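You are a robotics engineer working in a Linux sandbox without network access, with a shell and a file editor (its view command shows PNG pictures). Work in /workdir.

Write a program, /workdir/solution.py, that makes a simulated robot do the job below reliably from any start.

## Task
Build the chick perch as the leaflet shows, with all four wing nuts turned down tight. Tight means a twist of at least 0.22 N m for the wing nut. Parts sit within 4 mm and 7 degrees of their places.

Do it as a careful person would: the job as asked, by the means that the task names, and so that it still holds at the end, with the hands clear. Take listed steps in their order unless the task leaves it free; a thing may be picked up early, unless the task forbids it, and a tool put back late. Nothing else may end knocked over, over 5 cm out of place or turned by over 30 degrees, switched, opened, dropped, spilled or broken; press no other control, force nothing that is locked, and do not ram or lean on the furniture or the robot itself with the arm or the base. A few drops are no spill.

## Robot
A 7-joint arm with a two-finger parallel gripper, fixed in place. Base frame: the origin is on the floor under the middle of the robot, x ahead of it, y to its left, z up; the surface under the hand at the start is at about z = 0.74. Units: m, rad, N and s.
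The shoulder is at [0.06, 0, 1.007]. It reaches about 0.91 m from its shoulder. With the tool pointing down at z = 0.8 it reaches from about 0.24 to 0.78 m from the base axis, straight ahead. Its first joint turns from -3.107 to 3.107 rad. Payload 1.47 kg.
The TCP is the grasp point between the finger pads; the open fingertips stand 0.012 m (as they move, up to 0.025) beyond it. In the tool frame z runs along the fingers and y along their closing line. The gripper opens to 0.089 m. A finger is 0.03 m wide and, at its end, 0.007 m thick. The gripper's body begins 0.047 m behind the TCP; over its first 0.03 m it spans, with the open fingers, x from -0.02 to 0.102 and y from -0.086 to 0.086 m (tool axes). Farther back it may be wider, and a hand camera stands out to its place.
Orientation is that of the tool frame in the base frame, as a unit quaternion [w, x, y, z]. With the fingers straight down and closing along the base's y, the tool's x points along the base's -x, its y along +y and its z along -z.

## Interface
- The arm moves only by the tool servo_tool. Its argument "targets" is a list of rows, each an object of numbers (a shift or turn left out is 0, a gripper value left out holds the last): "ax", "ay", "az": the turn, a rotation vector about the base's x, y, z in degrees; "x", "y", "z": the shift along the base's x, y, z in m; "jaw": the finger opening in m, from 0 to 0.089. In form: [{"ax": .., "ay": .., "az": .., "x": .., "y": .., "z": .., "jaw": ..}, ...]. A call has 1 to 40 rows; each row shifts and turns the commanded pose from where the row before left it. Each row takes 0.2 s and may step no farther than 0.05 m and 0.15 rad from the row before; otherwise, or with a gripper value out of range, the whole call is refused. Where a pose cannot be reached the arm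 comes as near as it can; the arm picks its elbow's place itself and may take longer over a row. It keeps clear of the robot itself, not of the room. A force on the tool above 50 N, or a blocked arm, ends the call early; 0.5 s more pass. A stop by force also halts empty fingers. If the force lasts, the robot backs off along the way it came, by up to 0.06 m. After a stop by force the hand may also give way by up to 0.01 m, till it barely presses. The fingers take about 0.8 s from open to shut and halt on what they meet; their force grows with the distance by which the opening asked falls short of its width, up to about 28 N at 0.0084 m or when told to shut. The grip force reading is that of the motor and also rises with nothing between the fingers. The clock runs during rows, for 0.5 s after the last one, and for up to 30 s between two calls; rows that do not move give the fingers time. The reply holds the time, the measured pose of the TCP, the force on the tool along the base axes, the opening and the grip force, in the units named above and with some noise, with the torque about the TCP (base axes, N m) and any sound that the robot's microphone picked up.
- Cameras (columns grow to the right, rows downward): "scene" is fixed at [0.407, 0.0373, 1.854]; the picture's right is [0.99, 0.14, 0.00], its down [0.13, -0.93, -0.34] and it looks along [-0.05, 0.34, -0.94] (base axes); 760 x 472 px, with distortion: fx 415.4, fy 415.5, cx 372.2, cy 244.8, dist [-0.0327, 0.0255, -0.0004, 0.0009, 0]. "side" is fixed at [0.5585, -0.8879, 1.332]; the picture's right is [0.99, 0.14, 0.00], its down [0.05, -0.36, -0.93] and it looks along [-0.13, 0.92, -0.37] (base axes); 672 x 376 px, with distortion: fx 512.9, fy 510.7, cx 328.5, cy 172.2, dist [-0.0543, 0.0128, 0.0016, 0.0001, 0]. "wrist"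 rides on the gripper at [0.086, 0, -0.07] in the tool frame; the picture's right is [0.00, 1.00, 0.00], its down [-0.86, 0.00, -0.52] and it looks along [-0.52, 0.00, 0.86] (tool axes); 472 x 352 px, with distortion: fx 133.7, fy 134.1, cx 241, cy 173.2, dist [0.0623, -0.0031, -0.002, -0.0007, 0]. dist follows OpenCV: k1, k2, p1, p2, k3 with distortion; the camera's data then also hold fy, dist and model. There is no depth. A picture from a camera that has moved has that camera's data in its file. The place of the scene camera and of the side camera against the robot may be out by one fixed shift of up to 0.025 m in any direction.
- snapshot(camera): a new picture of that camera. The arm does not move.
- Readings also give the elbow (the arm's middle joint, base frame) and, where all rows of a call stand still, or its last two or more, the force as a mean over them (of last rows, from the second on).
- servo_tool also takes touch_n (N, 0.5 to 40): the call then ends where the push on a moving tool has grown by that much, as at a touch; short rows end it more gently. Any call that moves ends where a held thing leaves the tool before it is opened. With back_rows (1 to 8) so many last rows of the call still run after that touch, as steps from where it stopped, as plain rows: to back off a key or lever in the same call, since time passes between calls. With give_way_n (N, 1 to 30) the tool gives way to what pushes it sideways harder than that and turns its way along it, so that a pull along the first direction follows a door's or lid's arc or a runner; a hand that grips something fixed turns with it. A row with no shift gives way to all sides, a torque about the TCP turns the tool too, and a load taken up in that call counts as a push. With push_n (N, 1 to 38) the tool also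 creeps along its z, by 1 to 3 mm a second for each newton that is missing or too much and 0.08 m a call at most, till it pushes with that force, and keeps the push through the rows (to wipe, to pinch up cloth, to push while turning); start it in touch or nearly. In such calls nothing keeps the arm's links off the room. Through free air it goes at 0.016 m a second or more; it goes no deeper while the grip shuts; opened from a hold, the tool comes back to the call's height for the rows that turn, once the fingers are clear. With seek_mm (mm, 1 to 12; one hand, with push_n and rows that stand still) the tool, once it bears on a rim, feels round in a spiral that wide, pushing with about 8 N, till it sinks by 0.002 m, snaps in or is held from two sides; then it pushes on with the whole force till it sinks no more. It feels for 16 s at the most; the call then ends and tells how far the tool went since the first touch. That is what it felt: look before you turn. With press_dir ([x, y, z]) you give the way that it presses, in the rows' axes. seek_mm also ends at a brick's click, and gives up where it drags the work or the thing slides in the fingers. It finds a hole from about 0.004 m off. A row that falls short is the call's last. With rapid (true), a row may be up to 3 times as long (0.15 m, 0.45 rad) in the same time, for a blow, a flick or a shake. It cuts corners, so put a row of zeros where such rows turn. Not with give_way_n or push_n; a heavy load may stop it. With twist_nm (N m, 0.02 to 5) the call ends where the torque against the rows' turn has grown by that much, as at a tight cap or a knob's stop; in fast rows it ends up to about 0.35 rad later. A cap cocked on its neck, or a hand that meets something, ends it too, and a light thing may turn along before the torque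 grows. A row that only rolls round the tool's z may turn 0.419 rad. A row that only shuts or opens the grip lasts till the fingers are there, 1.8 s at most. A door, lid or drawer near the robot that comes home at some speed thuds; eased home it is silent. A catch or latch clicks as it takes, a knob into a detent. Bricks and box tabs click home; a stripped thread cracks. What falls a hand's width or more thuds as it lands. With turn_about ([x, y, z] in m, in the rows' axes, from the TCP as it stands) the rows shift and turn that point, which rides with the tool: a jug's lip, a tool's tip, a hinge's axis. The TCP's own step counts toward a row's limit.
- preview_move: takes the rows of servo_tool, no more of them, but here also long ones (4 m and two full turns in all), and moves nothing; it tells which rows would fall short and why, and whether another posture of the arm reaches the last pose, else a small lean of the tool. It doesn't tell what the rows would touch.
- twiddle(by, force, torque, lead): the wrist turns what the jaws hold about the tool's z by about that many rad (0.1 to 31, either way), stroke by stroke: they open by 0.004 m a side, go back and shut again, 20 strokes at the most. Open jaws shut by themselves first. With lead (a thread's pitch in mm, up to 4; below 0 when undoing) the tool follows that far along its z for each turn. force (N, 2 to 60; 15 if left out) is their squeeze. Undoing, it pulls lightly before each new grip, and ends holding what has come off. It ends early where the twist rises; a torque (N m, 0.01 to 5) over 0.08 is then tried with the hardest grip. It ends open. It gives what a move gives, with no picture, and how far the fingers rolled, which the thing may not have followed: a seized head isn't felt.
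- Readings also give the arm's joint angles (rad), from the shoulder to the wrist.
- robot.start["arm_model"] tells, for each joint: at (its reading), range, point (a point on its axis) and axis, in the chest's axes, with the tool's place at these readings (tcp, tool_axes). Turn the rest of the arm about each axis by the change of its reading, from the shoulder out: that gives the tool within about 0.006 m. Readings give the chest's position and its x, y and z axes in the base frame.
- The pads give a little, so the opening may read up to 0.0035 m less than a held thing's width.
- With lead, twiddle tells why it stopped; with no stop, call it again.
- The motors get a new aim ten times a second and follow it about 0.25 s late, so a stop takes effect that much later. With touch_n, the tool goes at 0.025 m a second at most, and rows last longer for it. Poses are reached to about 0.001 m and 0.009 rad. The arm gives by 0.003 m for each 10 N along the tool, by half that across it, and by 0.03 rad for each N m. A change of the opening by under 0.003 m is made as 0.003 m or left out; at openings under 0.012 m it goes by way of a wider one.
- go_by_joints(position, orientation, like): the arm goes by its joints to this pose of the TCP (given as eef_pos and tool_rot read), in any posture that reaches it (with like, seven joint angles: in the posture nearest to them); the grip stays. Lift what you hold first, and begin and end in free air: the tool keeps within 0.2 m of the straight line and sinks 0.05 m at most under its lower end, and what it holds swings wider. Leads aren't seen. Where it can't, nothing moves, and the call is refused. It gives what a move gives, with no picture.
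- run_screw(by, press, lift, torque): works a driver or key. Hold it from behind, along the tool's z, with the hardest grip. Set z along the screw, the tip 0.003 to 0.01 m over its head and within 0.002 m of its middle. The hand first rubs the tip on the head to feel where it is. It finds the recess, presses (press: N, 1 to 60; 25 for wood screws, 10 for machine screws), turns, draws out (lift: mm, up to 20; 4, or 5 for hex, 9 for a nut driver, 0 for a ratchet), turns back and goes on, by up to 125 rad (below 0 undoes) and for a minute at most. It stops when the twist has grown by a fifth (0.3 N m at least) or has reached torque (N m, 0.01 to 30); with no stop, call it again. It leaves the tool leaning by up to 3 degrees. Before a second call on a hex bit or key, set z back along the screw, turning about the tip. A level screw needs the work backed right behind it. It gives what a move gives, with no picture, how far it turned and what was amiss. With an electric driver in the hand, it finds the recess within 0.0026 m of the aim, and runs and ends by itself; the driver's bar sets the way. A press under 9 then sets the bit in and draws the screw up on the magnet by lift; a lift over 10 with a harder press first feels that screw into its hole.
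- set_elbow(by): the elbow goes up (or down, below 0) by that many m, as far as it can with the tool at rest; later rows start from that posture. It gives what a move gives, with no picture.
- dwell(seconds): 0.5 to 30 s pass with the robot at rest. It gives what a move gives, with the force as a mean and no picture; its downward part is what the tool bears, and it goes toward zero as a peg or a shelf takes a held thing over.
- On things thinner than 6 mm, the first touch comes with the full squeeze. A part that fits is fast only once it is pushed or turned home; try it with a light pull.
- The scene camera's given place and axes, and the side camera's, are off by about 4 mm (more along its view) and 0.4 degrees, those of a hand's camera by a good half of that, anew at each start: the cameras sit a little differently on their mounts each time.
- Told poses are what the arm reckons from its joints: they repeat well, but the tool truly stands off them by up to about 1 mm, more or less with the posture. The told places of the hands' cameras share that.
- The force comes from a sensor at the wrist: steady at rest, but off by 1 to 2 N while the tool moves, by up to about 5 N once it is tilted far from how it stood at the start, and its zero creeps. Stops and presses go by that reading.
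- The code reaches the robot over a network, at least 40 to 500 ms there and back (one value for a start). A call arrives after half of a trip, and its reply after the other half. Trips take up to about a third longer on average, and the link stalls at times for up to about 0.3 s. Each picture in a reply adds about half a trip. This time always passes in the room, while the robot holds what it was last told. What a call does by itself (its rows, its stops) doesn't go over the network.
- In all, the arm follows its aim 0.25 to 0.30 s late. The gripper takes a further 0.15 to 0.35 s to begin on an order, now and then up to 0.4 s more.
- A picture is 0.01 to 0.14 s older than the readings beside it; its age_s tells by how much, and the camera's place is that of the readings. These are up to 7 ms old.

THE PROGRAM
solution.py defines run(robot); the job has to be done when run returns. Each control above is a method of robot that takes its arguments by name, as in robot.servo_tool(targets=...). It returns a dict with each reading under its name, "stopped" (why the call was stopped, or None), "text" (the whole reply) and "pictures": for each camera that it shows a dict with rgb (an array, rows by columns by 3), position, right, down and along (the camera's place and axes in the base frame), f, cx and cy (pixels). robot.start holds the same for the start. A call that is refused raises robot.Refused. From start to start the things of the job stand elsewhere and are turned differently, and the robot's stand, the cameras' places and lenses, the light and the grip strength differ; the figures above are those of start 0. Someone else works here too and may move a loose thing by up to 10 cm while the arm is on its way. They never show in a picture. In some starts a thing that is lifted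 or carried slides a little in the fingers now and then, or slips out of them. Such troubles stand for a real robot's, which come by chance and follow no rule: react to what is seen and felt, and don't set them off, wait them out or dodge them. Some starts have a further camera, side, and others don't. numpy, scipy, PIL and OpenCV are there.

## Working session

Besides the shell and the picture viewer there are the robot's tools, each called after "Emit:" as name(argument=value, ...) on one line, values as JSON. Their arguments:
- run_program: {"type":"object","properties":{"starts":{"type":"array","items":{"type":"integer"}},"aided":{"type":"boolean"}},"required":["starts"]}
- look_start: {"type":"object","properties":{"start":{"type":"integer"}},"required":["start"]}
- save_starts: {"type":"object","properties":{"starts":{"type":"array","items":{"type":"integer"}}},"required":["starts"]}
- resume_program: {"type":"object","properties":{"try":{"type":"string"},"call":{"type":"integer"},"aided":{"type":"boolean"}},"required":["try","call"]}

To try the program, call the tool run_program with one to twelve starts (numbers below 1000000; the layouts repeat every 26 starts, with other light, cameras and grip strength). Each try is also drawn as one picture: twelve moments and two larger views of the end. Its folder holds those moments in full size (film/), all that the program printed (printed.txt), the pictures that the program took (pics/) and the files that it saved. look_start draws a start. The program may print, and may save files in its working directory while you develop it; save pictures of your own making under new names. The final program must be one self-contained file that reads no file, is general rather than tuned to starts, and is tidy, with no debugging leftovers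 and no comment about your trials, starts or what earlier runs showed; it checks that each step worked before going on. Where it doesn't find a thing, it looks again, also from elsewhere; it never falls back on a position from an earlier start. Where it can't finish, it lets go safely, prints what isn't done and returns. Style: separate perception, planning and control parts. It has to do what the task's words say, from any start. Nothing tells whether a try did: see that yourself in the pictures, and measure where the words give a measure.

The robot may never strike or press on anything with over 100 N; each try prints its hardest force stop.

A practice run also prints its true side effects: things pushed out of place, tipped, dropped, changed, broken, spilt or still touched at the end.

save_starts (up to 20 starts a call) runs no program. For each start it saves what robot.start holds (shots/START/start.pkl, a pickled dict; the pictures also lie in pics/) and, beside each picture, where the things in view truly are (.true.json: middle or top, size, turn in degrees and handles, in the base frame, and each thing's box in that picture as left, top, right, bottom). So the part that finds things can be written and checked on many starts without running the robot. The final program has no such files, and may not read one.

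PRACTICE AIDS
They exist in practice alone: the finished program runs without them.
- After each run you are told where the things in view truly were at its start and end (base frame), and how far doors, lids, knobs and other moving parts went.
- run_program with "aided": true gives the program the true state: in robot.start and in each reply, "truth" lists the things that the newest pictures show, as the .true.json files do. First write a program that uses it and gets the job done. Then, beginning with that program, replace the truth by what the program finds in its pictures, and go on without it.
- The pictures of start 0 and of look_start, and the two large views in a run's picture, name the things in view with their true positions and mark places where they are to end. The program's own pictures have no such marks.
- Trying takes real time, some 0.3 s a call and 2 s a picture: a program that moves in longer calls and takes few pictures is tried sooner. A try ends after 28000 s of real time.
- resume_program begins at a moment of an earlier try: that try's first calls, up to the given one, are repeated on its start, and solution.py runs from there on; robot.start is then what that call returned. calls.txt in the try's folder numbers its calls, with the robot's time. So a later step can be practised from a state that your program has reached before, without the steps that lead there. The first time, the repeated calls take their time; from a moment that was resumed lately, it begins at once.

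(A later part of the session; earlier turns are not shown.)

```bash
cd /workdir/dev; cat src/f_control.py src/g_job.py
```

```text
# ======================================================================================
# Control
# ======================================================================================

SLACK = np.repeat([0.0006, 0.33 * DEG], 3)      # the arm stands at most this far from its commanded pose
STILL = np.zeros(6)
HIGH = 1.09                             # a height of the tool that is clear of everything


class Setback(Exception):
    """A step did not work out this time."""


class Slip(Setback):
    """What was held has left the fingers."""


class BaseMoved(Setback):
    """The base is no longer where it was seen."""


class Arm:
    """The arm, its gripper and its camera. tool is the measured pose and aim the commanded one."""

    def __init__(self, robot):
        self.robot = robot
        self.mount = np.eye(4)
        self.note(robot.start)

    def call(self, control, **arguments):
        try:
            return getattr(self.robot, control)(**arguments)
        except self.robot.Refused as refusal:
            raise Setback(f"the robot refused a move ({refusal})") from refusal

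    def note(self, reply, aim=None):
        w, x, y, z = reply["tool_rot"]
        self.tool = shift(*reply["eef_pos"])
        self.tool[:3, :3] = Rotation.from_quat([x, y, z, w]).as_matrix()
        self.aim = self.tool if aim is None else stepped(self.tool, np.clip(step_between(self.tool, aim), -SLACK, SLACK))
        self.gap = reply["finger_gap"]
        self.force = np.array(reply.get("mean force", reply["contact_force"]))
        self.torque = np.array(reply["wrist_torque"])
        self.joints = np.array(reply["joint angles"])
        self.stopped = bool(reply["stopped"])

    @property
    def height(self):
        return self.tool[2, 3]

    def send(self, rows, **options):
        """Runs rows, each a step or an opening of the fingers; False if something stopped them."""
        for first in range(0, len(rows), 40):
            targets, aim = [], self.aim
            for row in rows[first:first + 40]:
                if np.ndim(row):
                    targets.append(dict(zip(("x", "y", "z", "ax", "ay", "az"), (row * np.repeat([1, 1 / DEG], 3)).tolist())))
                    aim = stepped(aim, row)
                else:
                    targets.append({"jaw": float(min(row, WIDE_OPEN))})
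            self.note(self.call("servo_tool", targets=targets, **options), aim)
            if self.stopped:
                return False
        return True

    def follow(self, *legs):
        """Goes through lists of poses, with a pause at the end of each."""
        rows, last = [], self.aim
        for poses in legs:
            for goal in poses:
                for pose in line(last, goal):
                    rows.append(step_between(last, pose))
                    last = pose
            rows += [STILL] * 2
        return self.send(rows)

    def settle(self, goal):
        """Closes what small gap is left to a goal."""
        for _ in range(2):
            step = step_between(self.aim, goal)
            if (abs(step) > SLACK / 3).any():
                self.send([*pieces(step, 0.015, 0.06), STILL])

    def feel(self, way, touch, pace=0.002):
        """Moves straight along way until the push has grown by touch; False if it did."""
        return self.send(pieces(np.r_[way, 0, 0, 0], pace), touch_n=touch)

    def feel_to(self, goal, touch, pace=0.002):
        return self.feel(place_of(goal) - place_of(self.aim), touch, pace)

    def lower_to(self, height, touch, pace=0.002):
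        return self.feel(min(height - self.aim[2, 3], 0) * UP, touch, pace)

    def rolling(self, angle, pace=0.4):
        """The rows that roll a downward tool, anticlockwise from above."""
        return pieces(np.r_[0, 0, 0, angle * UP], swing=pace)

    def unwind(self):
        """Goes from a high pose to one in the posture that has the elbow up and the wrist unrolled."""
        self.send([*pieces(np.r_[max(0.0, HIGH - self.height) * UP, 0, 0, 0]), WIDE_OPEN])
        bearing = azimuth(place_of(self.tool))
        goal = from_polar([0.4, bearing, HIGH, 0, 0, 0])
        x, y, z, w = Rotation.from_matrix(goal[:3, :3]).as_quat()
        with suppress(Setback):
            self.note(self.call("go_by_joints", position=place_of(goal).tolist(), orientation=[w, x, y, z],
                                like=[bearing, -0.2, 0, 1.9, 0, 1.4, 0]))

    def raise_elbow(self):
        """Brings an elbow that has drifted sideways back over the arm."""
        if abs(self.joints[2]) > 0.5:
            with suppress(Setback):
                self.note(self.call("set_elbow", by=0.1), self.aim)

    def look(self):
        return View(self.call("snapshot", camera="wrist")["pictures"]["wrist"], self.tool, self.gap, self.mount)


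# ======================================================================================
# The job
# ======================================================================================

SURE, LIKELY = 0.33, 0.15               # scores of a search that end a hunt at once, and that will do at its end
BASE_MATCH = 0.45


class Worker:
    """Finds, fetches and carries parts; what it holds rides on the tool at self.grip."""

    def __init__(self, robot):
        self.arm, self.scene = Arm(robot), Scene()
        self.held, self.grip, self.width = None, None, None

    # ---------------------------------------------------------------- moving

    def outline(self):
        """Points on the hand and on what it holds, in the tool frame."""
        hand = hand_skin(round(self.arm.gap, 3))
        return np.vstack([hand, apply(self.grip, self.held.shape.skin)]) if self.held else hand

    def obstacles(self):
        return self.scene.without(self.held)

    def go(self, goal):
        """Takes the tool to a pose by a clear way."""
        arm = self.arm
        for _ in range(3):
            by = route(self.scene, arm.aim, goal) if self.held and self.held.shape not in RAILS else ()
            free = arm.follow(*travel(arm.aim, goal, self.outline(), self.obstacles(), bool(self.held), by))
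            self.check_hold()
            if not free or norm(arm.force) > 7:
                break
            arm.raise_elbow()
            if (abs(step_between(arm.tool, goal)) < 6 * SLACK).all():
                return
        raise Setback("the arm does not get to its goal")

    def open_to(self, opening):
        """Sets the empty fingers, after rising to where they have room for it."""
        arm = self.arm
        if abs(opening - arm.gap) > 0.003:
            sweep = np.vstack([hand_skin(round(gap, 3)) for gap in np.linspace(arm.gap, opening, 3)])
            tool = clear_above(arm.aim, sweep, self.obstacles())
            if tool[2, 3] > arm.aim[2, 3] + 0.005:
                arm.follow([tool])
            arm.send([opening])

    def withdraw(self):
        self.go(within_reach([0.38, azimuth(place_of(self.arm.tool)), HIGH, 0, 0, 0]))

    def check_hold(self):
        """Raises a setback if what was held has left the fingers, or has turned over in them."""
        arm, thing = self.arm, self.held
        if thing is None:
            return
        thing.pose = arm.tool @ self.grip
        if arm.gap < self.width - 0.004:
            arm.send([STILL] * 3)
        if arm.gap < 0.002:
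            self.held = None
            thing.pose = standing(*thing.place[:2], yaw_of(thing.pose), min(thing.place[2], TABLE + thing.shape.radius))
            thing.lose()
            raise Slip(f"the {thing.shape.name} slipped out of the fingers")
        if abs(arm.gap - self.width) > 0.004:
            self.width, thing.astray = arm.gap, True
            raise Setback(f"the {thing.shape.name} has shifted in the fingers")

    # ---------------------------------------------------------------- looking

    def look_from(self, eye):
        """A view from as near to eye as the camera gets."""
        if not self.held:
            self.open_to(WIDE_OPEN)
        tool = viewpoint(eye, self.outline(), self.obstacles())
        if tool is not None:
            self.go(tool)
        return self.arm.look()

    def look_about(self, point, size):
        """Views of the table round a point, from above and from four sides, for a thing of some size."""
        bearings = azimuth(point) + np.arange(4) * np.pi / 2
        eyes = point[:2] + np.vstack([np.zeros(2), (0.1 + 0.3 * size) * np.c_[np.cos(bearings), np.sin(bearings)]])
        tops = [thing.top for thing in self.scene.built if norm((thing.place - point)[:2]) < thing.shape.radius + 0.05]
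        return [self.look_from(np.r_[eye, max([TABLE + 0.19 + 0.4 * size, *np.add(tops, 0.09)])]) for eye in eyes]

    def look_round(self, radius=0.42):
        """Views of the whole table from high above."""
        bearings = np.arange(-40, 111, 30) * DEG
        views = []
        for bearing in bearings[::1 if azimuth(place_of(self.arm.tool)) < bearings.mean() else -1]:
            self.go(from_polar([radius, bearing, HIGH, 0, 0, -30 * DEG]))
            views.append(self.arm.look())
        return views

    def survey(self):
        """Finds the table, the base and all the parts, and learns the camera's true mount from the base."""
        arm = self.arm
        arm.unwind()
        views = []
        for radius in (0.42, 0.5, 0.35):
            views += self.look_round(radius)
            scene = Scene.from_overview(views)
            if scene.complete:
                break
        if scene.base is None:
            raise Setback("the base is not to be seen")
        self.scene, close = scene, []
        for roll, tilt in ((-140, 0), (-70, 0), (0, 25), (70, 0), (140, 0)):
            self.go(hand_down(scene.base.place + 0.2 * UP, azimuth(scene.base.place) + roll * DEG, tilt * DEG))
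            close.append(arm.look())
        close += [self.look_from(eye) for eye in survey_eyes(scene)]
        pose, score = fit(BASE, scene.base.pose, close, [], (0.01, 0.01, 0.001, 0, 0, 0.05), (5, 4, 3, 2, 1.5, 1.5),
                          calibrate=True)
        if score < BASE_MATCH:
            raise Setback("the base is not where it seemed to be")
        scene.move_base(pose)
        arm.mount = inv(close[0].told) @ close[0].camera
        for view in views:
            view.camera = view.told @ arm.mount
        scene.take_stock(views + close)

    def hunt(self, thing, points):
        """Searches for a lost thing round one point after another."""
        best = Sighting(None, 0.0)
        for point in points:
            for _ in range(2):
                found = self.scene.search(thing, self.look_about(point, thing.shape.radius), point)
                point, before = apply(found.pose, thing.shape.middle), point
                if found.score < 0.1 or norm((point - before)[:2]) < 0.05:
                    break
            best = best_of([best, found])
            if best.score > SURE:
                break
        if best.score < LIKELY:
            raise Setback(f"the {thing.shape.name} is not to be seen")
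        thing.pose, thing.lost = best.pose, False

    def locate(self, thing):
        """Checks from close by where a loose thing and its neighbours are, hunting for any that is gone."""
        scene = self.scene
        for _ in range(3):
            if thing.lost:
                self.hunt(thing, hunting_grounds(scene, thing.middle))
            view = self.look_from(np.r_[thing.middle[:2], thing.top + 0.115 + 0.9 * thing.shape.radius])
            scene.check(thing, view)
            for other in scene.gone_from(view):
                other.lose()
                with suppress(Setback):
                    self.hunt(other, [other.middle])
            if not thing.lost:
                return view
        raise Setback(f"the {thing.shape.name} is not where it seemed to be")

    def sight_base(self, views, about):
        """Brings the base's pose up to date, most exactly round a point."""
        scene = self.scene
        attempt = partial(fit, BASE, scene.base.pose, views, scene.known(scene.base), pivot=shift(*about))
        found = attempt((0.002, 0.002, 0.0006, 0, 0, 0.012))
        if found.score < 0.7:
            found = best_of([found, attempt((0.01, 0.01, 0.0006, 0, 0, 0.05), (12, 8, 5, 3, 2, 1.5))])
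        if found.score < BASE_MATCH:
            raise BaseMoved("the base has moved")
        scene.move_base(found.pose)

    def sight_held(self, view, slide=0.003):
        """Brings the held thing's pose in the hand up to date."""
        self.check_hold()
        self.held.pose = refined_in_hand(self.held.shape, self.held.pose, view, self.scene.known(self.held), slide)
        self.grip = inv(view.tool) @ self.held.pose

    # ---------------------------------------------------------------- taking and letting go

    def take(self, thing, grasp, view):
        """Picks a thing up by a grasp that was planned from a view."""
        arm, others = self.arm, self.scene.known(thing)
        way = way_out(grasp.tool)
        way *= (thing.top + (0.024 if thing.astray else 0.008) - apply(grasp.tool, hand_skin(grasp.opening))[:, 2].min()) / way[2]
        self.open_to(grasp.opening)
        self.go(within_reach(to_polar(shift(*way) @ grasp.tool)))
        views, before = [view, arm.look()], thing.pose
        thing.pose = refined(thing.shape, before, views, others).pose
        if not shows(thing, views[-1], others):
            thing.pose = before
            thing.lose()
            raise Setback(f"the {thing.shape.name} is no longer where it was")
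        goal = thing.pose @ inv(before) @ grasp.tool
        arm.settle(shift(*way * (arm.aim[2, 3] - goal[2, 3]) / way[2]) @ goal)
        if trouble := self.clasp(thing, grasp, goal):
            thing.shunned.append(grasp.tool)
            arm.send([grasp.opening])
            arm.feel(way, 8, 0.005)
            raise Setback(trouble)

    def clasp(self, thing, grasp, goal):
        """Brings the open fingers to their goal, shuts them and lifts; gives what went wrong, or None."""
        arm, name = self.arm, thing.shape.name
        if not any(arm.feel_to(goal, 4, 0.003) for _ in range(2)) and arm.height > goal[2, 3] + 0.002:
            return f"the hand met something on its way to the {name}"
        arm.send([0.0])
        if not max(0.002, grasp.width - 0.005) < arm.gap < grasp.width + 0.003:
            return f"the fingers did not close well on the {name}"
        miss = apply(inv(arm.tool), place_of(goal))         # the pads make up for it only along their closing line
        self.held, self.width, self.grip = thing, arm.gap, shift(miss[0], 0, miss[2]) @ grasp.grip
        for _ in range(2):
            lifted = arm.feel_to(shift(z=0.025) @ goal, 8, 0.005)
            self.check_hold()
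            if lifted:
                return None
        self.held = None
        return f"the {name} is stuck"

    def let_go(self):
        """Opens the fingers a little and draws them off the thing."""
        arm, thing = self.arm, self.held
        thing.pose, self.held = arm.tool @ self.grip, None
        arm.send([arm.gap + 2 * SPARES[1] + 0.001])
        rise = thing.top + 0.012 - apply(arm.tool, self.outline())[:, 2].min()
        arm.feel(np.clip(rise, 0.005, 0.06) * way_out(arm.tool), 5, 0.005)

    def hover(self, pose, point=(0, 0, 0), lift=0.0):
        """Lifts the held thing a little and sets it over a pose, most exactly at a point of it."""
        arm = self.arm
        tool = pose @ inv(self.grip)
        tool[2, 3] = arm.aim[2, 3] + lift
        if lift:
            arm.follow([shift(z=lift) @ arm.aim], [tool])
        arm.settle(tool)
        lever = apply(self.grip, point)
        arm.settle(shift(*((tool - arm.tool)[:2, :3] @ lever)) @ tool)

    def set_down(self):
        """Leaves the held thing on a free part of the table, as upright as the grip allows."""
        arm, thing = self.arm, self.held
        for poses in resting_poses(thing.shape, free_spot(self.scene, thing)):
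            seat = seating(self.grip, self.width, [shift(z=0.002) @ pose for pose in poses], self.scene.known(thing))
            if seat is not None:
                break
        else:
            raise Setback(f"there is no room to set the {thing.shape.name} down")
        seat = shift(z=-0.002) @ seat
        self.go(shift(z=0.02) @ seat @ inv(self.grip))
        self.sight_held(arm.look())
        self.hover(seat)
        arm.lower_to((seat @ inv(self.grip))[2, 3] - 0.008, 2, 0.0015)
        self.check_hold()
        self.let_go()
        thing.pose = plainest(thing.shape, seat)
        if lean_of(seat) < RIGHTING * DEG:
            thing.pose = standing(*thing.middle[:2], yaw_of(seat))
        thing.shunned.clear()

    def drag_out(self, thing):
        """Draws a thing that the fingers cannot get round into the open, with their tips on its top."""
        arm, plan = self.arm, drag(self.scene, thing)
        thing.shunned.clear()
        if plan is None:
            thing.lose()
            raise Setback(f"the {thing.shape.name} cannot be got at")
        tool, way = plan
        self.open_to(0.0)
        self.go(way_in(tool)[0])
        if arm.feel_to(way_in(tool)[-1], 4, 0.004):
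            arm.lower_to(tool[2, 3] - 0.005, 2, 0.0015)
            arm.send([np.r_[-GRID * UP, 0, 0, 0]])
            arm.feel(way, 10, 0.004)
        for pose in way_in(arm.aim)[::-3]:
            arm.feel_to(pose, 8, 0.005)
        thing.pose = shift(*way) @ thing.pose
        thing.lose()

    def fetch(self, shape, seats, rise):
        """Picks up the handiest loose part of a kind; one that has fallen or is hard to get at is first put right."""
        scene = self.scene

        def effort(thing):
            grasp = direct_grasp(thing, seats, scene.known(thing), rise)
            return (10 if grasp is None else grasp.cost) - 30 * thing.astray + 7 * thing.tries

        thing = min(scene.loose(shape), key=effort)
        thing.tries += 1
        for _ in range(5):
            view = self.locate(thing)
            if grasp := direct_grasp(thing, seats, scene.known(thing), rise):
                return self.take(thing, grasp, view)
            if grasp := rough_grasp(thing, free_spot(scene, thing), scene.known(thing)):
                self.take(thing, grasp, view)
                self.set_down()
            else:
                self.drag_out(thing)
        raise Setback(f"the {shape.name} cannot be taken squarely")

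    def recover(self, setback):
        """Gets clear of the work after a setback, and leaves what is held in a safe place."""
        arm = self.arm
        with suppress(Setback):
            arm.feel(0.04 * UP, 6, 0.004)
            self.check_hold()
            if self.held:
                self.set_down()
        if thing := self.held:
            with suppress(Setback):
                arm.lower_to(TABLE, 3, 0.004)
                self.let_go()
            thing.lose()
        with suppress(Setback):
            self.withdraw()
            if not self.held:
                arm.unwind()
            if isinstance(setback, BaseMoved):
                self.scene.find_base(self.look_round())
```

```bash
cd /workdir/dev; cat src/h_steps.py; cat src/d_scene.py
```

```text
ATTEMPTS = 8
LEEWAY = 0.02                                           # the arm must be able to hold a part so far over its mouth
TIGHT_TWIST = 0.4                                       # N m; well over what the task calls tight
CLEAR_OF_WINGS, ROUND_THE_HUB = 0.048, 0.021            # openings of the fingers about a wing nut
WING_LAG = 33 * DEG                                     # how far pads round the hub turn before they meet the wings
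FIRST_ROLL, THREADING = 150 * DEG, 230 * DEG            # the wrist's roll when a nut meets its bolt, and its first turn
STUB_TWISTS = sorted(np.arange(-5, 7) * 7.5, key=abs)   # to try for a square stub that may face any way


class Builder(Worker):
    """Carries out the leaflet's steps. A seat is the pose of a part that is built in, and its mouth is how much
    higher the part is when it just clears what it goes onto."""

    # ---------------------------------------------------------------- what all steps share

    def build_in(self, shape, owner, seat, twists, mouth, insert, early=0.0):
        """Fetches a part and has insert bring it to its seat on the owner; the hand goes no lower than early over it.

        insert lets go of the part and tells whether it was felt to go home.
        """
        seats, rise = spun(shift(z=early) @ seat, twists), mouth - early + LEEWAY
        if not self.held:
            self.fetch(shape, [owner.pose @ seat for seat in seats], rise)
        thing = self.held
        chosen = seating(self.grip, self.width, [owner.pose @ seat for seat in seats], self.obstacles(), rise)
        if chosen is None:
            raise Setback(f"the {shape.name} cannot be brought to its place")
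        seat = shift(z=-early) @ inv(owner.pose) @ chosen
        try:
            self.present(owner, seat, mouth)
            felt = insert(owner.pose @ seat)
        except Slip:
            if norm((thing.place - place_of(owner.pose @ seat))[:2]) > 0.02:
                raise
            felt = False
        self.confirm(thing, owner.pose @ seat, mouth, felt)
        return thing

    def present(self, owner, seat, mouth):
        """Holds the part just over its mouth, and measures both on the way there."""
        arm, scene = self.arm, self.scene
        views = []
        for rise, back in ((0.035, 0.05), (0.007, 0.0)):
            tool = shift(z=mouth + rise) @ owner.pose @ seat @ inv(self.grip)
            self.go(clear_above(shift(*-back * tool[:2, 0]) @ tool, self.outline(), self.obstacles()) if back else tool)
            views.append(arm.look())
            self.sight_held(views[-1])
            self.sight_base(views, apply(owner.pose, place_of(seat)))
            if owner is not scene.base:
                owner.pose = fit(owner.shape, owner.pose, views, scene.known(owner), (0.002, 0.001, 0.0003, 0, 0, 0.005),
                                 (3, 2, 1.5), pivot=owner.pose @ shift(*place_of(seat))).pose

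    def work_in(self, seat, touch, near=0.004, pace=0.002, twists=(0,), review=None):
        """Lowers the held part to its seat, and feels round for the way on wherever it is held up.

        review, if given, is called at each such touch.
        """
        arm = self.arm
        aim, least, lift = seat, np.inf, 0.0
        while True:
            floor = (seat @ inv(self.grip))[2, 3]
            self.hover(aim, lift=lift)
            arm.lower_to(floor - 0.003, touch, pace)
            if near < arm.height - floor < least - 0.004:
                arm.lower_to(floor - 0.003, touch + 2, pace / 2)
            self.check_hold()
            left = arm.height - floor
            if left <= near:
                return
            if left < least - 0.004:
                least, aims = left, probes(aim, twists)
            aim, lift = next(aims, None), 0.003
            if aim is None:
                raise Setback(f"the {self.held.shape.name} does not go in")
            if review:
                review()

    def confirm(self, thing, seat, mouth, felt):
        """Looks whether a part that is out of the hand sits at its seat, and if so counts it as built in."""
        scene, name = self.scene, thing.shape.name
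        views = [self.arm.look()]
        pose, score = scene.over_seat(thing, seat, 0.0, views)
        if not (felt and score > 0.5 and norm(place_of(pose) - place_of(seat)) < 0.003):
            thing.pose = shift(z=mouth) @ seat
            aside = place_of(seat) - apply(scene.base.pose, [-0.02, 0, place_of(seat)[2] - TABLE])
            views.append(self.look_from(apply(seat, thing.shape.middle) + 0.08 * aside / norm(aside) + 0.14 * UP))
            pose, score = scene.over_seat(thing, seat, mouth, views)
        thing.pose, thing.loose, thing.lost = pose, True, False
        if score < (0.25 if felt else 0.4):
            thing.lose()
            raise Setback(f"the {name} is not at its place")
        if norm(place_of(pose) - place_of(seat)) > 0.004:
            thing.astray = True
            raise Setback(f"the {name} has not gone home")
        thing.pose, thing.loose = shift(z=seat[2, 3] - pose[2, 3]) @ pose, False

    # ---------------------------------------------------------------- ways to put a part in; each lets go of it

    def slide_on(self, seat, touch, early=0.0, near=0.004):
        twists = STUB_TWISTS if self.held.shape is CUP and self.held.astray else (0,)
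        self.work_in(shift(z=early) @ seat, touch, near, twists=twists)
        self.let_go()
        return True

    def sight_tip(self, top, aside):
        """Measures a peg that has missed its hole: the touch tells its height, and a look from aside its lean."""
        arm, sunk = self.arm, top - self.held.place[2]
        if sunk < 0.004:
            self.grip = inv(arm.tool) @ shift(z=sunk) @ self.held.pose
            arm.follow([shift(z=0.004) @ arm.aim], [shift(*aside + 0.004 * UP) @ arm.aim])
            self.sight_held(arm.look(), slide=0.0002)

    def push_peg(self, seat, side):
        """Works the peg into the rail and on into the runner, and pushes it home with the fingertips."""
        arm = self.arm
        review = partial(self.sight_tip, seat[2, 3] + PEG_HEAD, -0.02 * side * self.scene.base.pose[:3, 1])
        self.work_in(shift(z=PEG_HEAD - 0.011) @ seat, 2.5, pace=0.0008, review=review)
        runner_hole = apply(self.scene.base.pose, [NOTCH_X, side * HOLE_Y, 0])
        self.work_in(standing(*runner_hole[:2], yaw_of(seat), seat[2, 3] + 0.009), 5, 0.005)
        self.let_go()
        press = hand_down(np.r_[runner_hole[:2], seat[2, 3] + PEG.height + fingertip(0.0)], yaw_of(arm.tool))
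        arm.send([0.0, *pieces(step_between(arm.aim, shift(z=0.02) @ press), 0.01)])
        for push in (14, 24):
            arm.lower_to(press[2, 3] - 0.006, push)
            if (proud := arm.height - press[2, 3]) < 0.003:
                break
        arm.send([*pieces(np.r_[0.02 * UP, 0, 0, 0], 0.01), 0.04])
        return abs(proud) < 0.003

    def hang_on_bolts(self, seat):
        """Lowers a rail, tipped a little, so that first one hole and then the other is felt onto its bolt."""
        arm = self.arm
        first = np.array([HOLE_Y * np.sign(self.grip[0, 0]), 0, 0])     # the hole on the camera's side
        pitch = turn(y=1.5 * DEG * np.sign(first[0]))
        aim, point, steps = seat @ pitch, first, iter(spiral(3))
        middle, floor, lift = aim, (seat @ inv(self.grip))[2, 3], 0.0
        unloaded = arm.torque
        while True:
            self.hover(aim, point, lift)
            arm.lower_to(floor + 0.01, 3)
            self.check_hold()
            if arm.height < floor + 0.013:
                return self.slide_on(aim @ inv(pitch), 5)
            if point is first:
                arm.send([np.r_[-GRID * UP, 0, 0, 0], STILL, STILL])
                if (arm.torque - unloaded) @ np.cross(seat[:3, :3] @ first, UP) < 0:
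                    middle, point, steps = aim, -first, iter(spiral(3))
            step, lift = next(steps, None), 0.003
            if step is None:
                raise Setback("the rail does not go over the bolts")
            along, across = (seat[:2, :2].T @ step) * GRID
            if point is first:
                aim = shift(*step * GRID) @ middle
            else:
                aim = middle @ shift(along) @ shift(*first) @ turn(z=-across / (2 * first[0])) @ shift(*-first)

    def thread_on(self, seat):
        """Turns the held nut onto its bolt until a light pull no longer lifts it."""
        arm = self.arm
        floor = (seat @ inv(self.grip))[2, 3]
        for step in [np.zeros(2), *spiral(1)]:
            self.hover(shift(*step * 1.5 * GRID) @ seat)
            arm.lower_to(floor - 0.006, 3)
            self.check_hold()
            arm.send(arm.rolling(-THREADING), push_n=4)
            height, gap = arm.height, arm.gap
            arm.feel(0.006 * UP, 7, 0.001)
            if arm.height < height + 0.0025 or arm.gap < gap - 0.0004:      # held down, or the hub's taper slides
                self.held = None
                arm.send([CLEAR_OF_WINGS])
                return True
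            arm.send([np.r_[0.003 * UP, 0, 0, 0], *arm.rolling(THREADING)])
        raise Setback("the wing nut does not take the thread")

    def run_down(self, foot):
        """Turns a started nut down to its foot's place and then tight; False if the twist never rises.

        On the way down the pads stand loose round the hub and only push the wings along.
        """
        arm = self.arm
        goal = hand_down(foot + (0.003 + fingertip(0.016)) * UP, azimuth(foot) + FIRST_ROLL - THREADING)
        self.open_to(CLEAR_OF_WINGS)
        if norm(step_between(arm.tool, goal)) > 0.05:
            self.go(shift(z=0.025) @ goal)
            arm.feel_to(goal, 6)
        arm.settle(goal)
        lag, tight = 0.0, False
        for _ in range(16):
            roll = to_polar(arm.aim)[3]
            back = lag + np.pi * (roll + lag + np.pi < ROLL_LIMIT)
            stroke, lag = FIRST_ROLL - THREADING - WING_LAG - roll - back, WING_LAG
            if not arm.send([CLEAR_OF_WINGS, *arm.rolling(back), STILL, ROUND_THE_HUB, *arm.rolling(stroke)],
                            twist_nm=0.15):
                arm.send([CLEAR_OF_WINGS, *arm.rolling(WING_LAG), STILL, 0.0])
                lag, tight = 0.0, not arm.send(arm.rolling(-60 * DEG, 2 * DEG), twist_nm=TIGHT_TWIST)
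                if tight:
                    break
        arm.send([CLEAR_OF_WINGS])
        arm.feel(0.03 * UP, 5, 0.005)
        return tight

    # ---------------------------------------------------------------- the leaflet's steps

    def lay_pale_rail(self):
        self.build_in(PALE_RAIL, self.scene.base, standing(NOTCH_X, 0, 90 * DEG, NOTCH_Z), ALONG, RUNNER_Z - NOTCH_Z,
                      partial(self.slide_on, touch=3))

    def set_peg(self, side):
        rail = self.scene.built_at(PALE_RAIL, NOTCH_X, 0)
        hole = side * HOLE_Y * np.sign(rail.pose[:3, 0] @ self.scene.base.pose[:3, 1])
        self.build_in(PEG, rail, shift(hole, 0, RAIL_Z - PEG_HEAD), ALL_ROUND, PEG_HEAD,
                      partial(self.push_peg, side=side), early=0.007)

    def set_spacer(self, x, side, level):
        foot = RUNNER_Z + level * SPACER_Z
        mouth = BOLT_TOP[x] - foot
        early = max(0.0, mouth - 0.088)                 # a long bolt would meet the gripper's body
        self.build_in(SPACER, self.scene.base, shift(x, side * HOLE_Y, foot), ALL_ROUND, mouth,
                      partial(self.slide_on, touch=3, early=early, near=0.006), early)

    def hang_rail(self, x, level):
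        foot = RUNNER_Z + level * SPACER_Z
        self.build_in(STAINED_RAIL, self.scene.base, standing(x, 0, 90 * DEG, foot), ALONG, BOLT_TOP[x] - foot + 0.002,
                      self.hang_on_bolts)

    def screw_nut(self, x, side, level):
        base, bolt = self.scene.base, shift(x, side * HOLE_Y, BOLT_TOP[x])
        nut = self.scene.built_at(NUT, x, side * HOLE_Y)
        if nut is None:
            self.fetch(NUT, spun(base.pose @ bolt, ALL_ROUND), LEEWAY)
            twist = azimuth(place_of(base.pose @ bolt)) + FIRST_ROLL - yaw_of(base.pose @ inv(self.grip))
            nut = self.build_in(NUT, base, bolt, (twist / DEG,), 0.0, self.thread_on)
        foot = apply(base.pose, [x, side * HOLE_Y, RUNNER_Z + level * SPACER_Z + RAIL_Z])
        tight = self.run_down(foot)
        self.confirm(nut, shift(*foot), 0.007, tight)
        if not tight:
            raise Setback("the wing nut does not come tight")

    def plug(self, shape, x, twists):
        rail = self.scene.built_at(STAINED_RAIL, x, 0)
        seat = standing(*rail.place[:2], yaw_of(self.scene.base.pose), rail.place[2] + RAIL_Z - STUB)
        self.build_in(shape, rail, inv(rail.pose) @ seat, twists, STUB, partial(self.slide_on, touch=4))

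    def steps(self):
        """The leaflet's steps in their order, as what each does and how."""
        sides = ((-1, "right"), (1, "left"))
        rows = ((FRONT_X, 1, "front"), (REAR_X, 2, "rear"))
        yield "find the kit", self.survey
        yield "lay the pale rail in the notches", self.lay_pale_rail
        for side, hand in sides:
            yield f"set the {hand} peg", partial(self.set_peg, side)
        for (x, level, name), (side, hand) in product(
                ((REAR_X, 0, "first rear"), (FRONT_X, 0, "front"), (REAR_X, 1, "second rear")), sides):
            yield f"put the {name} {hand} spacer on its bolt", partial(self.set_spacer, x, side, level)
        for x, level, name in rows:
            yield f"put the {name} stained rail on its bolts", partial(self.hang_rail, x, level)
        for (x, level, name), (side, hand) in product(rows, sides):
            yield f"turn the {name} {hand} wing nut down tight", partial(self.screw_nut, x, side, level)
        yield "put the cup in the front rail", partial(self.plug, CUP, FRONT_X, (0, 90, 180, 270))
        yield "put the mirror in the rear rail", partial(self.plug, MIRROR, REAR_X, (-90,))

    def attempt(self, step):
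        """Tries a step several times; gives what last went wrong, or None once it has worked."""
        for _ in range(ATTEMPTS):
            try:
                return step()
            except Setback as setback:
                trouble = setback
                self.recover(setback)
        return trouble


def run(robot):
    builder = Builder(robot)
    steps = list(builder.steps())
    for index, (_, step) in enumerate(steps):
        if trouble := builder.attempt(step):
            print(f"Stopped: {trouble}. Not done: " + "; ".join(name for name, _ in steps[index:]) + ".")
            break
    else:
        print("The chick perch is built.")
    with suppress(Setback):
        builder.withdraw()


LEAST_SCORE = {BASE: 0.55, LEAFLET: 0.3, PALE_RAIL: 0.6, STAINED_RAIL: 0.4, SPACER: 0.45, PEG: 0.35, NUT: 0.12,
               CUP: 0.4, MIRROR: 0.5}
CLOSE_SCORE = 0.3                       # the least for a part that stands upright and is seen from close by
KIT = {PALE_RAIL: 1, STAINED_RAIL: 2, MIRROR: 1, CUP: 1, SPACER: 6, PEG: 2, NUT: 4}


def cell_for(shape):
    """A map's cell that suits the size of a shape's features."""
    return {BASE: 0.005, LEAFLET: 0.007, PALE_RAIL: 0.003, STAINED_RAIL: 0.003, NUT: 0.0015}.get(shape, 0.002)


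def feet_of(shape):
    """The heights at which a loose part may stand: on the table and, for some, in the holder."""
    return (TABLE, TABLE + SOCKET_Z) if shape in (CUP, MIRROR) else (TABLE,)


def is_upright(shape, pose):
    return lean_of(pose) * max(shape.radius, shape.height) < 0.002


def plainest(shape, pose):
    """Of the poses in which a thing looks the same, the one that is simplest to plan with."""
    pose = pose @ shift(*shape.middle)
    (x, y, z), away = place_of(pose), away_at(place_of(pose))
    if shape in (SPACER, *RAILS) and pose[:3, 2] @ (UP - 0.2 * away) < 0:
        pose = pose @ turn(x=np.pi)
    if is_upright(shape, pose):
        pose = standing(x, y, yaw_of(pose), z)
    elif shape.period == 0:
        level = np.cross(UP, pose[:3, 2] - 0.001 * away)
        pose = standing(x, y, np.arctan2(level[1], level[0]), z) @ turn(x=lean_of(pose))
    return pose @ shift(*-shape.middle)


def refitted(shape, pose, views, things, spread, **options):
    """A fit, after which a rail that lies flat is put right along itself."""
    pose, score = fit(shape, pose, views, things, spread, **options)
    return Sighting(slid(pose, views) if shape in RAILS and lean_of(pose) < 0.5 else pose, score)


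def refined(shape, pose, views, things):
    """A sighting of a thing at rest, fitted to the views from a first guess."""
    twist = min(0.15, 0.004 / shape.radius)
    if is_upright(shape, pose):
        return refitted(shape, pose, views, things, (0.004, 0.004, 0.0005, 0, 0, twist * (shape.period > 0)))
    return refitted(shape, pose, views, things, (0.003, 0.003, 0.0007, 0.03, 0.03, twist),
                    pivot=shift(*apply(pose, shape.middle)))


def refined_in_hand(shape, pose, view, things, slide):
    """The pose of a held thing, which may have slid so far down the pads or, if it is long, swung in them."""
    pads = view.tool @ shift(z=fingertip(view.gap) - 0.008)
    pads[:3, 2] = way_out(view.tool)
    pads[:3, 0] = np.cross(pads[:3, 1], pads[:3, 2])
    spread = {**dict.fromkeys(RAILS, (0.001, 0.0004, slide, 0.005, 0.03, 0.005)),
              PEG: (0.0005, 0.0002, slide, 0.04, 0.06, 0),
              MIRROR: (0.0005, 0.0002, slide, 0, 0.03, 0)}.get(shape, (0.0005, 0.0002, slide, 0, 0, 0))
    return refitted(shape, pose, [view], things, spread, reaches=(5, 3, 2, 1.5), pivot=pads).pose


class Scene:
    """What is known of the table and the things on it."""

    def __init__(self):
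        self.things = [Thing(ROBOT_FOOT, standing(*SHOULDER[:2]))]
        self.table = None
        self.base = None

    @classmethod
    def from_overview(cls, views):
        """The table, the base and the leaflet, as far as views from high above show them."""
        scene = cls()
        scene.trace_table(views)
        for shape in (BASE, LEAFLET):
            for pose, _ in scene.sightings(shape, views, scene.middle, 0.7, scene.things):
                scene.add(shape, pose)
        scene.base = next((thing for thing in scene.things if thing.shape is BASE), None)
        if scene.base:
            scene.fit_base(scene.base.pose, views)
        return scene

    @property
    def complete(self):
        return {BASE, LEAFLET} <= {thing.shape for thing in self.things}

    @property
    def built(self):
        return [thing for thing in self.things if thing.shape in KIT and not thing.loose]

    def add(self, shape, pose, loose=False):
        self.things.append(Thing(shape, pose, loose))
        return self.things[-1]

    def without(self, *left_out):
        return [thing for thing in self.things if thing not in left_out]

    def known(self, *left_out):
        return [thing for thing in self.without(*left_out) if not thing.lost]

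    def loose(self, shape):
        return [thing for thing in self.things if thing.loose and thing.shape is shape]

    def within_table(self, points):
        """How far points lie inside the table's outline."""
        frame, half = self.table
        return (half - abs(apply(inv(frame), points)[..., :2])).min(-1)

    @property
    def middle(self):
        return place_of(self.table[0])

    def trace_table(self, views):
        """The table is the least rectangle round the largest stretch of cloth, taken across what lies on it."""
        steps = np.arange(-1.1, 1.1, 0.008)
        cloth = ndimage.binary_opening(from_above(views, "cloth", TABLE, steps, steps)[0] > 0.5, iterations=2)
        labels, _ = ndimage.label(ndimage.binary_dilation(cloth, iterations=8))
        rows, columns = np.nonzero(cloth & (labels == np.argmax(np.bincount(labels.ravel(), cloth.ravel()))))
        points = np.stack([steps[columns], steps[rows]], 1)
        boxes = {yaw: np.percentile(points @ turn(z=yaw)[:2, :2], [0.4, 99.6], axis=0) for yaw in np.arange(90) * DEG}
        yaw = min(boxes, key=lambda yaw: np.ptp(boxes[yaw], axis=0).prod())
        self.table = turn(z=yaw) @ standing(*boxes[yaw].mean(0)), np.ptp(boxes[yaw], axis=0) / 2

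    def move_base(self, pose):
        """Puts the base, with all that is built onto it, at a new pose."""
        motion = pose @ inv(self.base.pose)
        for thing in [self.base, *self.built]:
            thing.pose = motion @ thing.pose

    def fit_base(self, guess, views):
        pose, score = fit(BASE, guess, views, [], (0.01, 0.01, 0, 0, 0, 0.05), (5, 4, 3, 2))
        if score > LEAST_MATCH:
            self.move_base(pose)

    def find_base(self, views):
        """Finds the base anew after it has been moved."""
        self.fit_base(spot(BASE, views, self.base.place, 0.15, cell=cell_for(BASE))[0].pose, views)

    def sightings(self, shape, views, middle, span, apart_from, foot=TABLE, most=1):
        """Poses of an upright shape that none of the given things accounts for, the likeliest first."""
        found, taken = [], list(apart_from)
        rough = (LEAFLET, ROBOT_FOOT) if shape is NUT else (LEAFLET, ROBOT_FOOT, HOLDER)
        covers = [thing for thing in taken if thing.shape not in rough]
        for pose, score in spot(shape, views, middle, span, covers, foot, cell_for(shape), most=60):
            core = apply(pose, [0, 0, 0.8 * shape.height])
            on_table = self.within_table(apply(pose, shape.core)).min() > -0.03
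            if score > LEAST_SCORE[shape] and on_table and distances(core[None], taken)[0] > 0.002:
                pose, match = refined(shape, pose, views, apart_from) if shape in KIT else (pose, 1)
                if match > LEAST_MATCH:
                    found.append(Sighting(pose, score * match))
                    taken.append(Thing(shape, pose))
            if len(found) > most + 2:
                break
        return sorted(found, key=lambda sighting: -sighting.score)[:most]

    def take_stock(self, views):
        """Finds the parts of the kit; those that do not show count as lost."""
        for shape, count in KIT.items():
            middle, span = self.middle, 0.7
            if shape is CUP and self.loose(MIRROR):
                middle, span = self.loose(MIRROR)[0].place, 0.1
            for pose, _ in self.sightings(shape, views, middle, span, self.things, feet_of(shape)[-1], count):
                self.add(shape, pose, loose=True)
            if shape is CUP and self.loose(CUP) and self.loose(MIRROR):
                self.add_holder(self.loose(CUP)[0], self.loose(MIRROR)[0], views)
        for shape, count in KIT.items():
            for _ in range(count - len(self.loose(shape))):
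                self.add(shape, standing(*self.middle[:2], z=TABLE - shape.height), loose=True).lose()

    def check(self, thing, view):
        """Brings a loose thing's pose up to date from a close view; if it is not there, it is lost."""
        shape, others = thing.shape, self.known(thing)
        if is_upright(shape, thing.pose):
            for pose, score in self.sightings(shape, [view], thing.place, 0.02, others, thing.place[2]):
                if score > CLOSE_SCORE:
                    twist = yaw_of(pose) - yaw_of(thing.pose)
                    twist = (twist + shape.period / 2) % shape.period - shape.period / 2 if shape.period else 0.0
                    thing.pose = shift(*place_of(pose) - thing.place) @ thing.pose @ turn(z=twist)
                    return
        if thing.astray:
            thing.pose = refined(shape, thing.pose, [view], others).pose
        if not (thing.astray and shows(thing, view, others)):
            thing.lose()

    def gone_from(self, view):
        """The loose things near the camera at whose places a view shows nothing but the cloth."""
        gone = []
        for thing in self.known():
            if thing.loose and norm((thing.place - place_of(view.camera))[:2]) < 0.16:
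                bare, seen = bare_share(thing, view, self.known(thing))
                if seen > 0.5 and bare > (0.92 if thing.shape is NUT else 0.7):
                    gone.append(thing)
        return gone

    def search(self, thing, views, point, span=0.22):
        """The best sighting of a lost thing near a point, however it may lie."""
        shape, others = thing.shape, self.known(thing)
        clues = [Clues(view, others, self.within_table) for view in views]
        under_rails = [other for other in others if other.loose or other.shape is not STAINED_RAIL]
        found = [search(shape, clues, things, point, span) for things in (others, under_rails)]
        for foot in feet_of(shape):
            for pose, _ in self.sightings(shape, views, point, span, others, foot):
                score = likeness(shape, pose[None, :3, :3], apply(pose, shape.middle)[None], clues)[0]
                found.append(Sighting(pose, 1.2 * score))
        pose, score = best_of(found)
        return Sighting(plainest(shape, refined(shape, plainest(shape, pose), views, others).pose), score)

    def add_holder(self, cup, mirror, views):
        """The holder lies under the cup and the mirror, and keeps both square to itself."""
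        way = cup.place - mirror.place
        guess = standing(*cup.place[:2], np.arctan2(-way[0], way[1]))
        holder = self.add(HOLDER, fit(HOLDER, guess, views, self.things, (0.001, 0.001, 0, 0, 0, 0.03)).pose)
        for thing in (cup, mirror):
            thing.pose = standing(*thing.place[:2], yaw_of(holder.pose), thing.place[2])

    def built_at(self, shape, x, y):
        """The part of a kind that is built in at a place on the base, or None."""
        place = apply(self.base.pose, [x, y, 0])
        return next((thing for thing in self.built if thing.shape is shape and norm((thing.place - place)[:2]) < 0.02), None)

    def over_seat(self, thing, seat, height, views):
        """The best sighting of a part at its seat, or up to some height over it."""
        twists = range(0, 180, 15) if thing.shape is NUT else (0,)
        return best_of(fit(thing.shape, shift(z=rise) @ pose, views, self.known(thing), (0.0015, 0.0015, 0.002, 0, 0, 0.05))
                       for rise, pose in product(np.arange(0, height + 0.003, 0.005), spun(seat, twists)))
```

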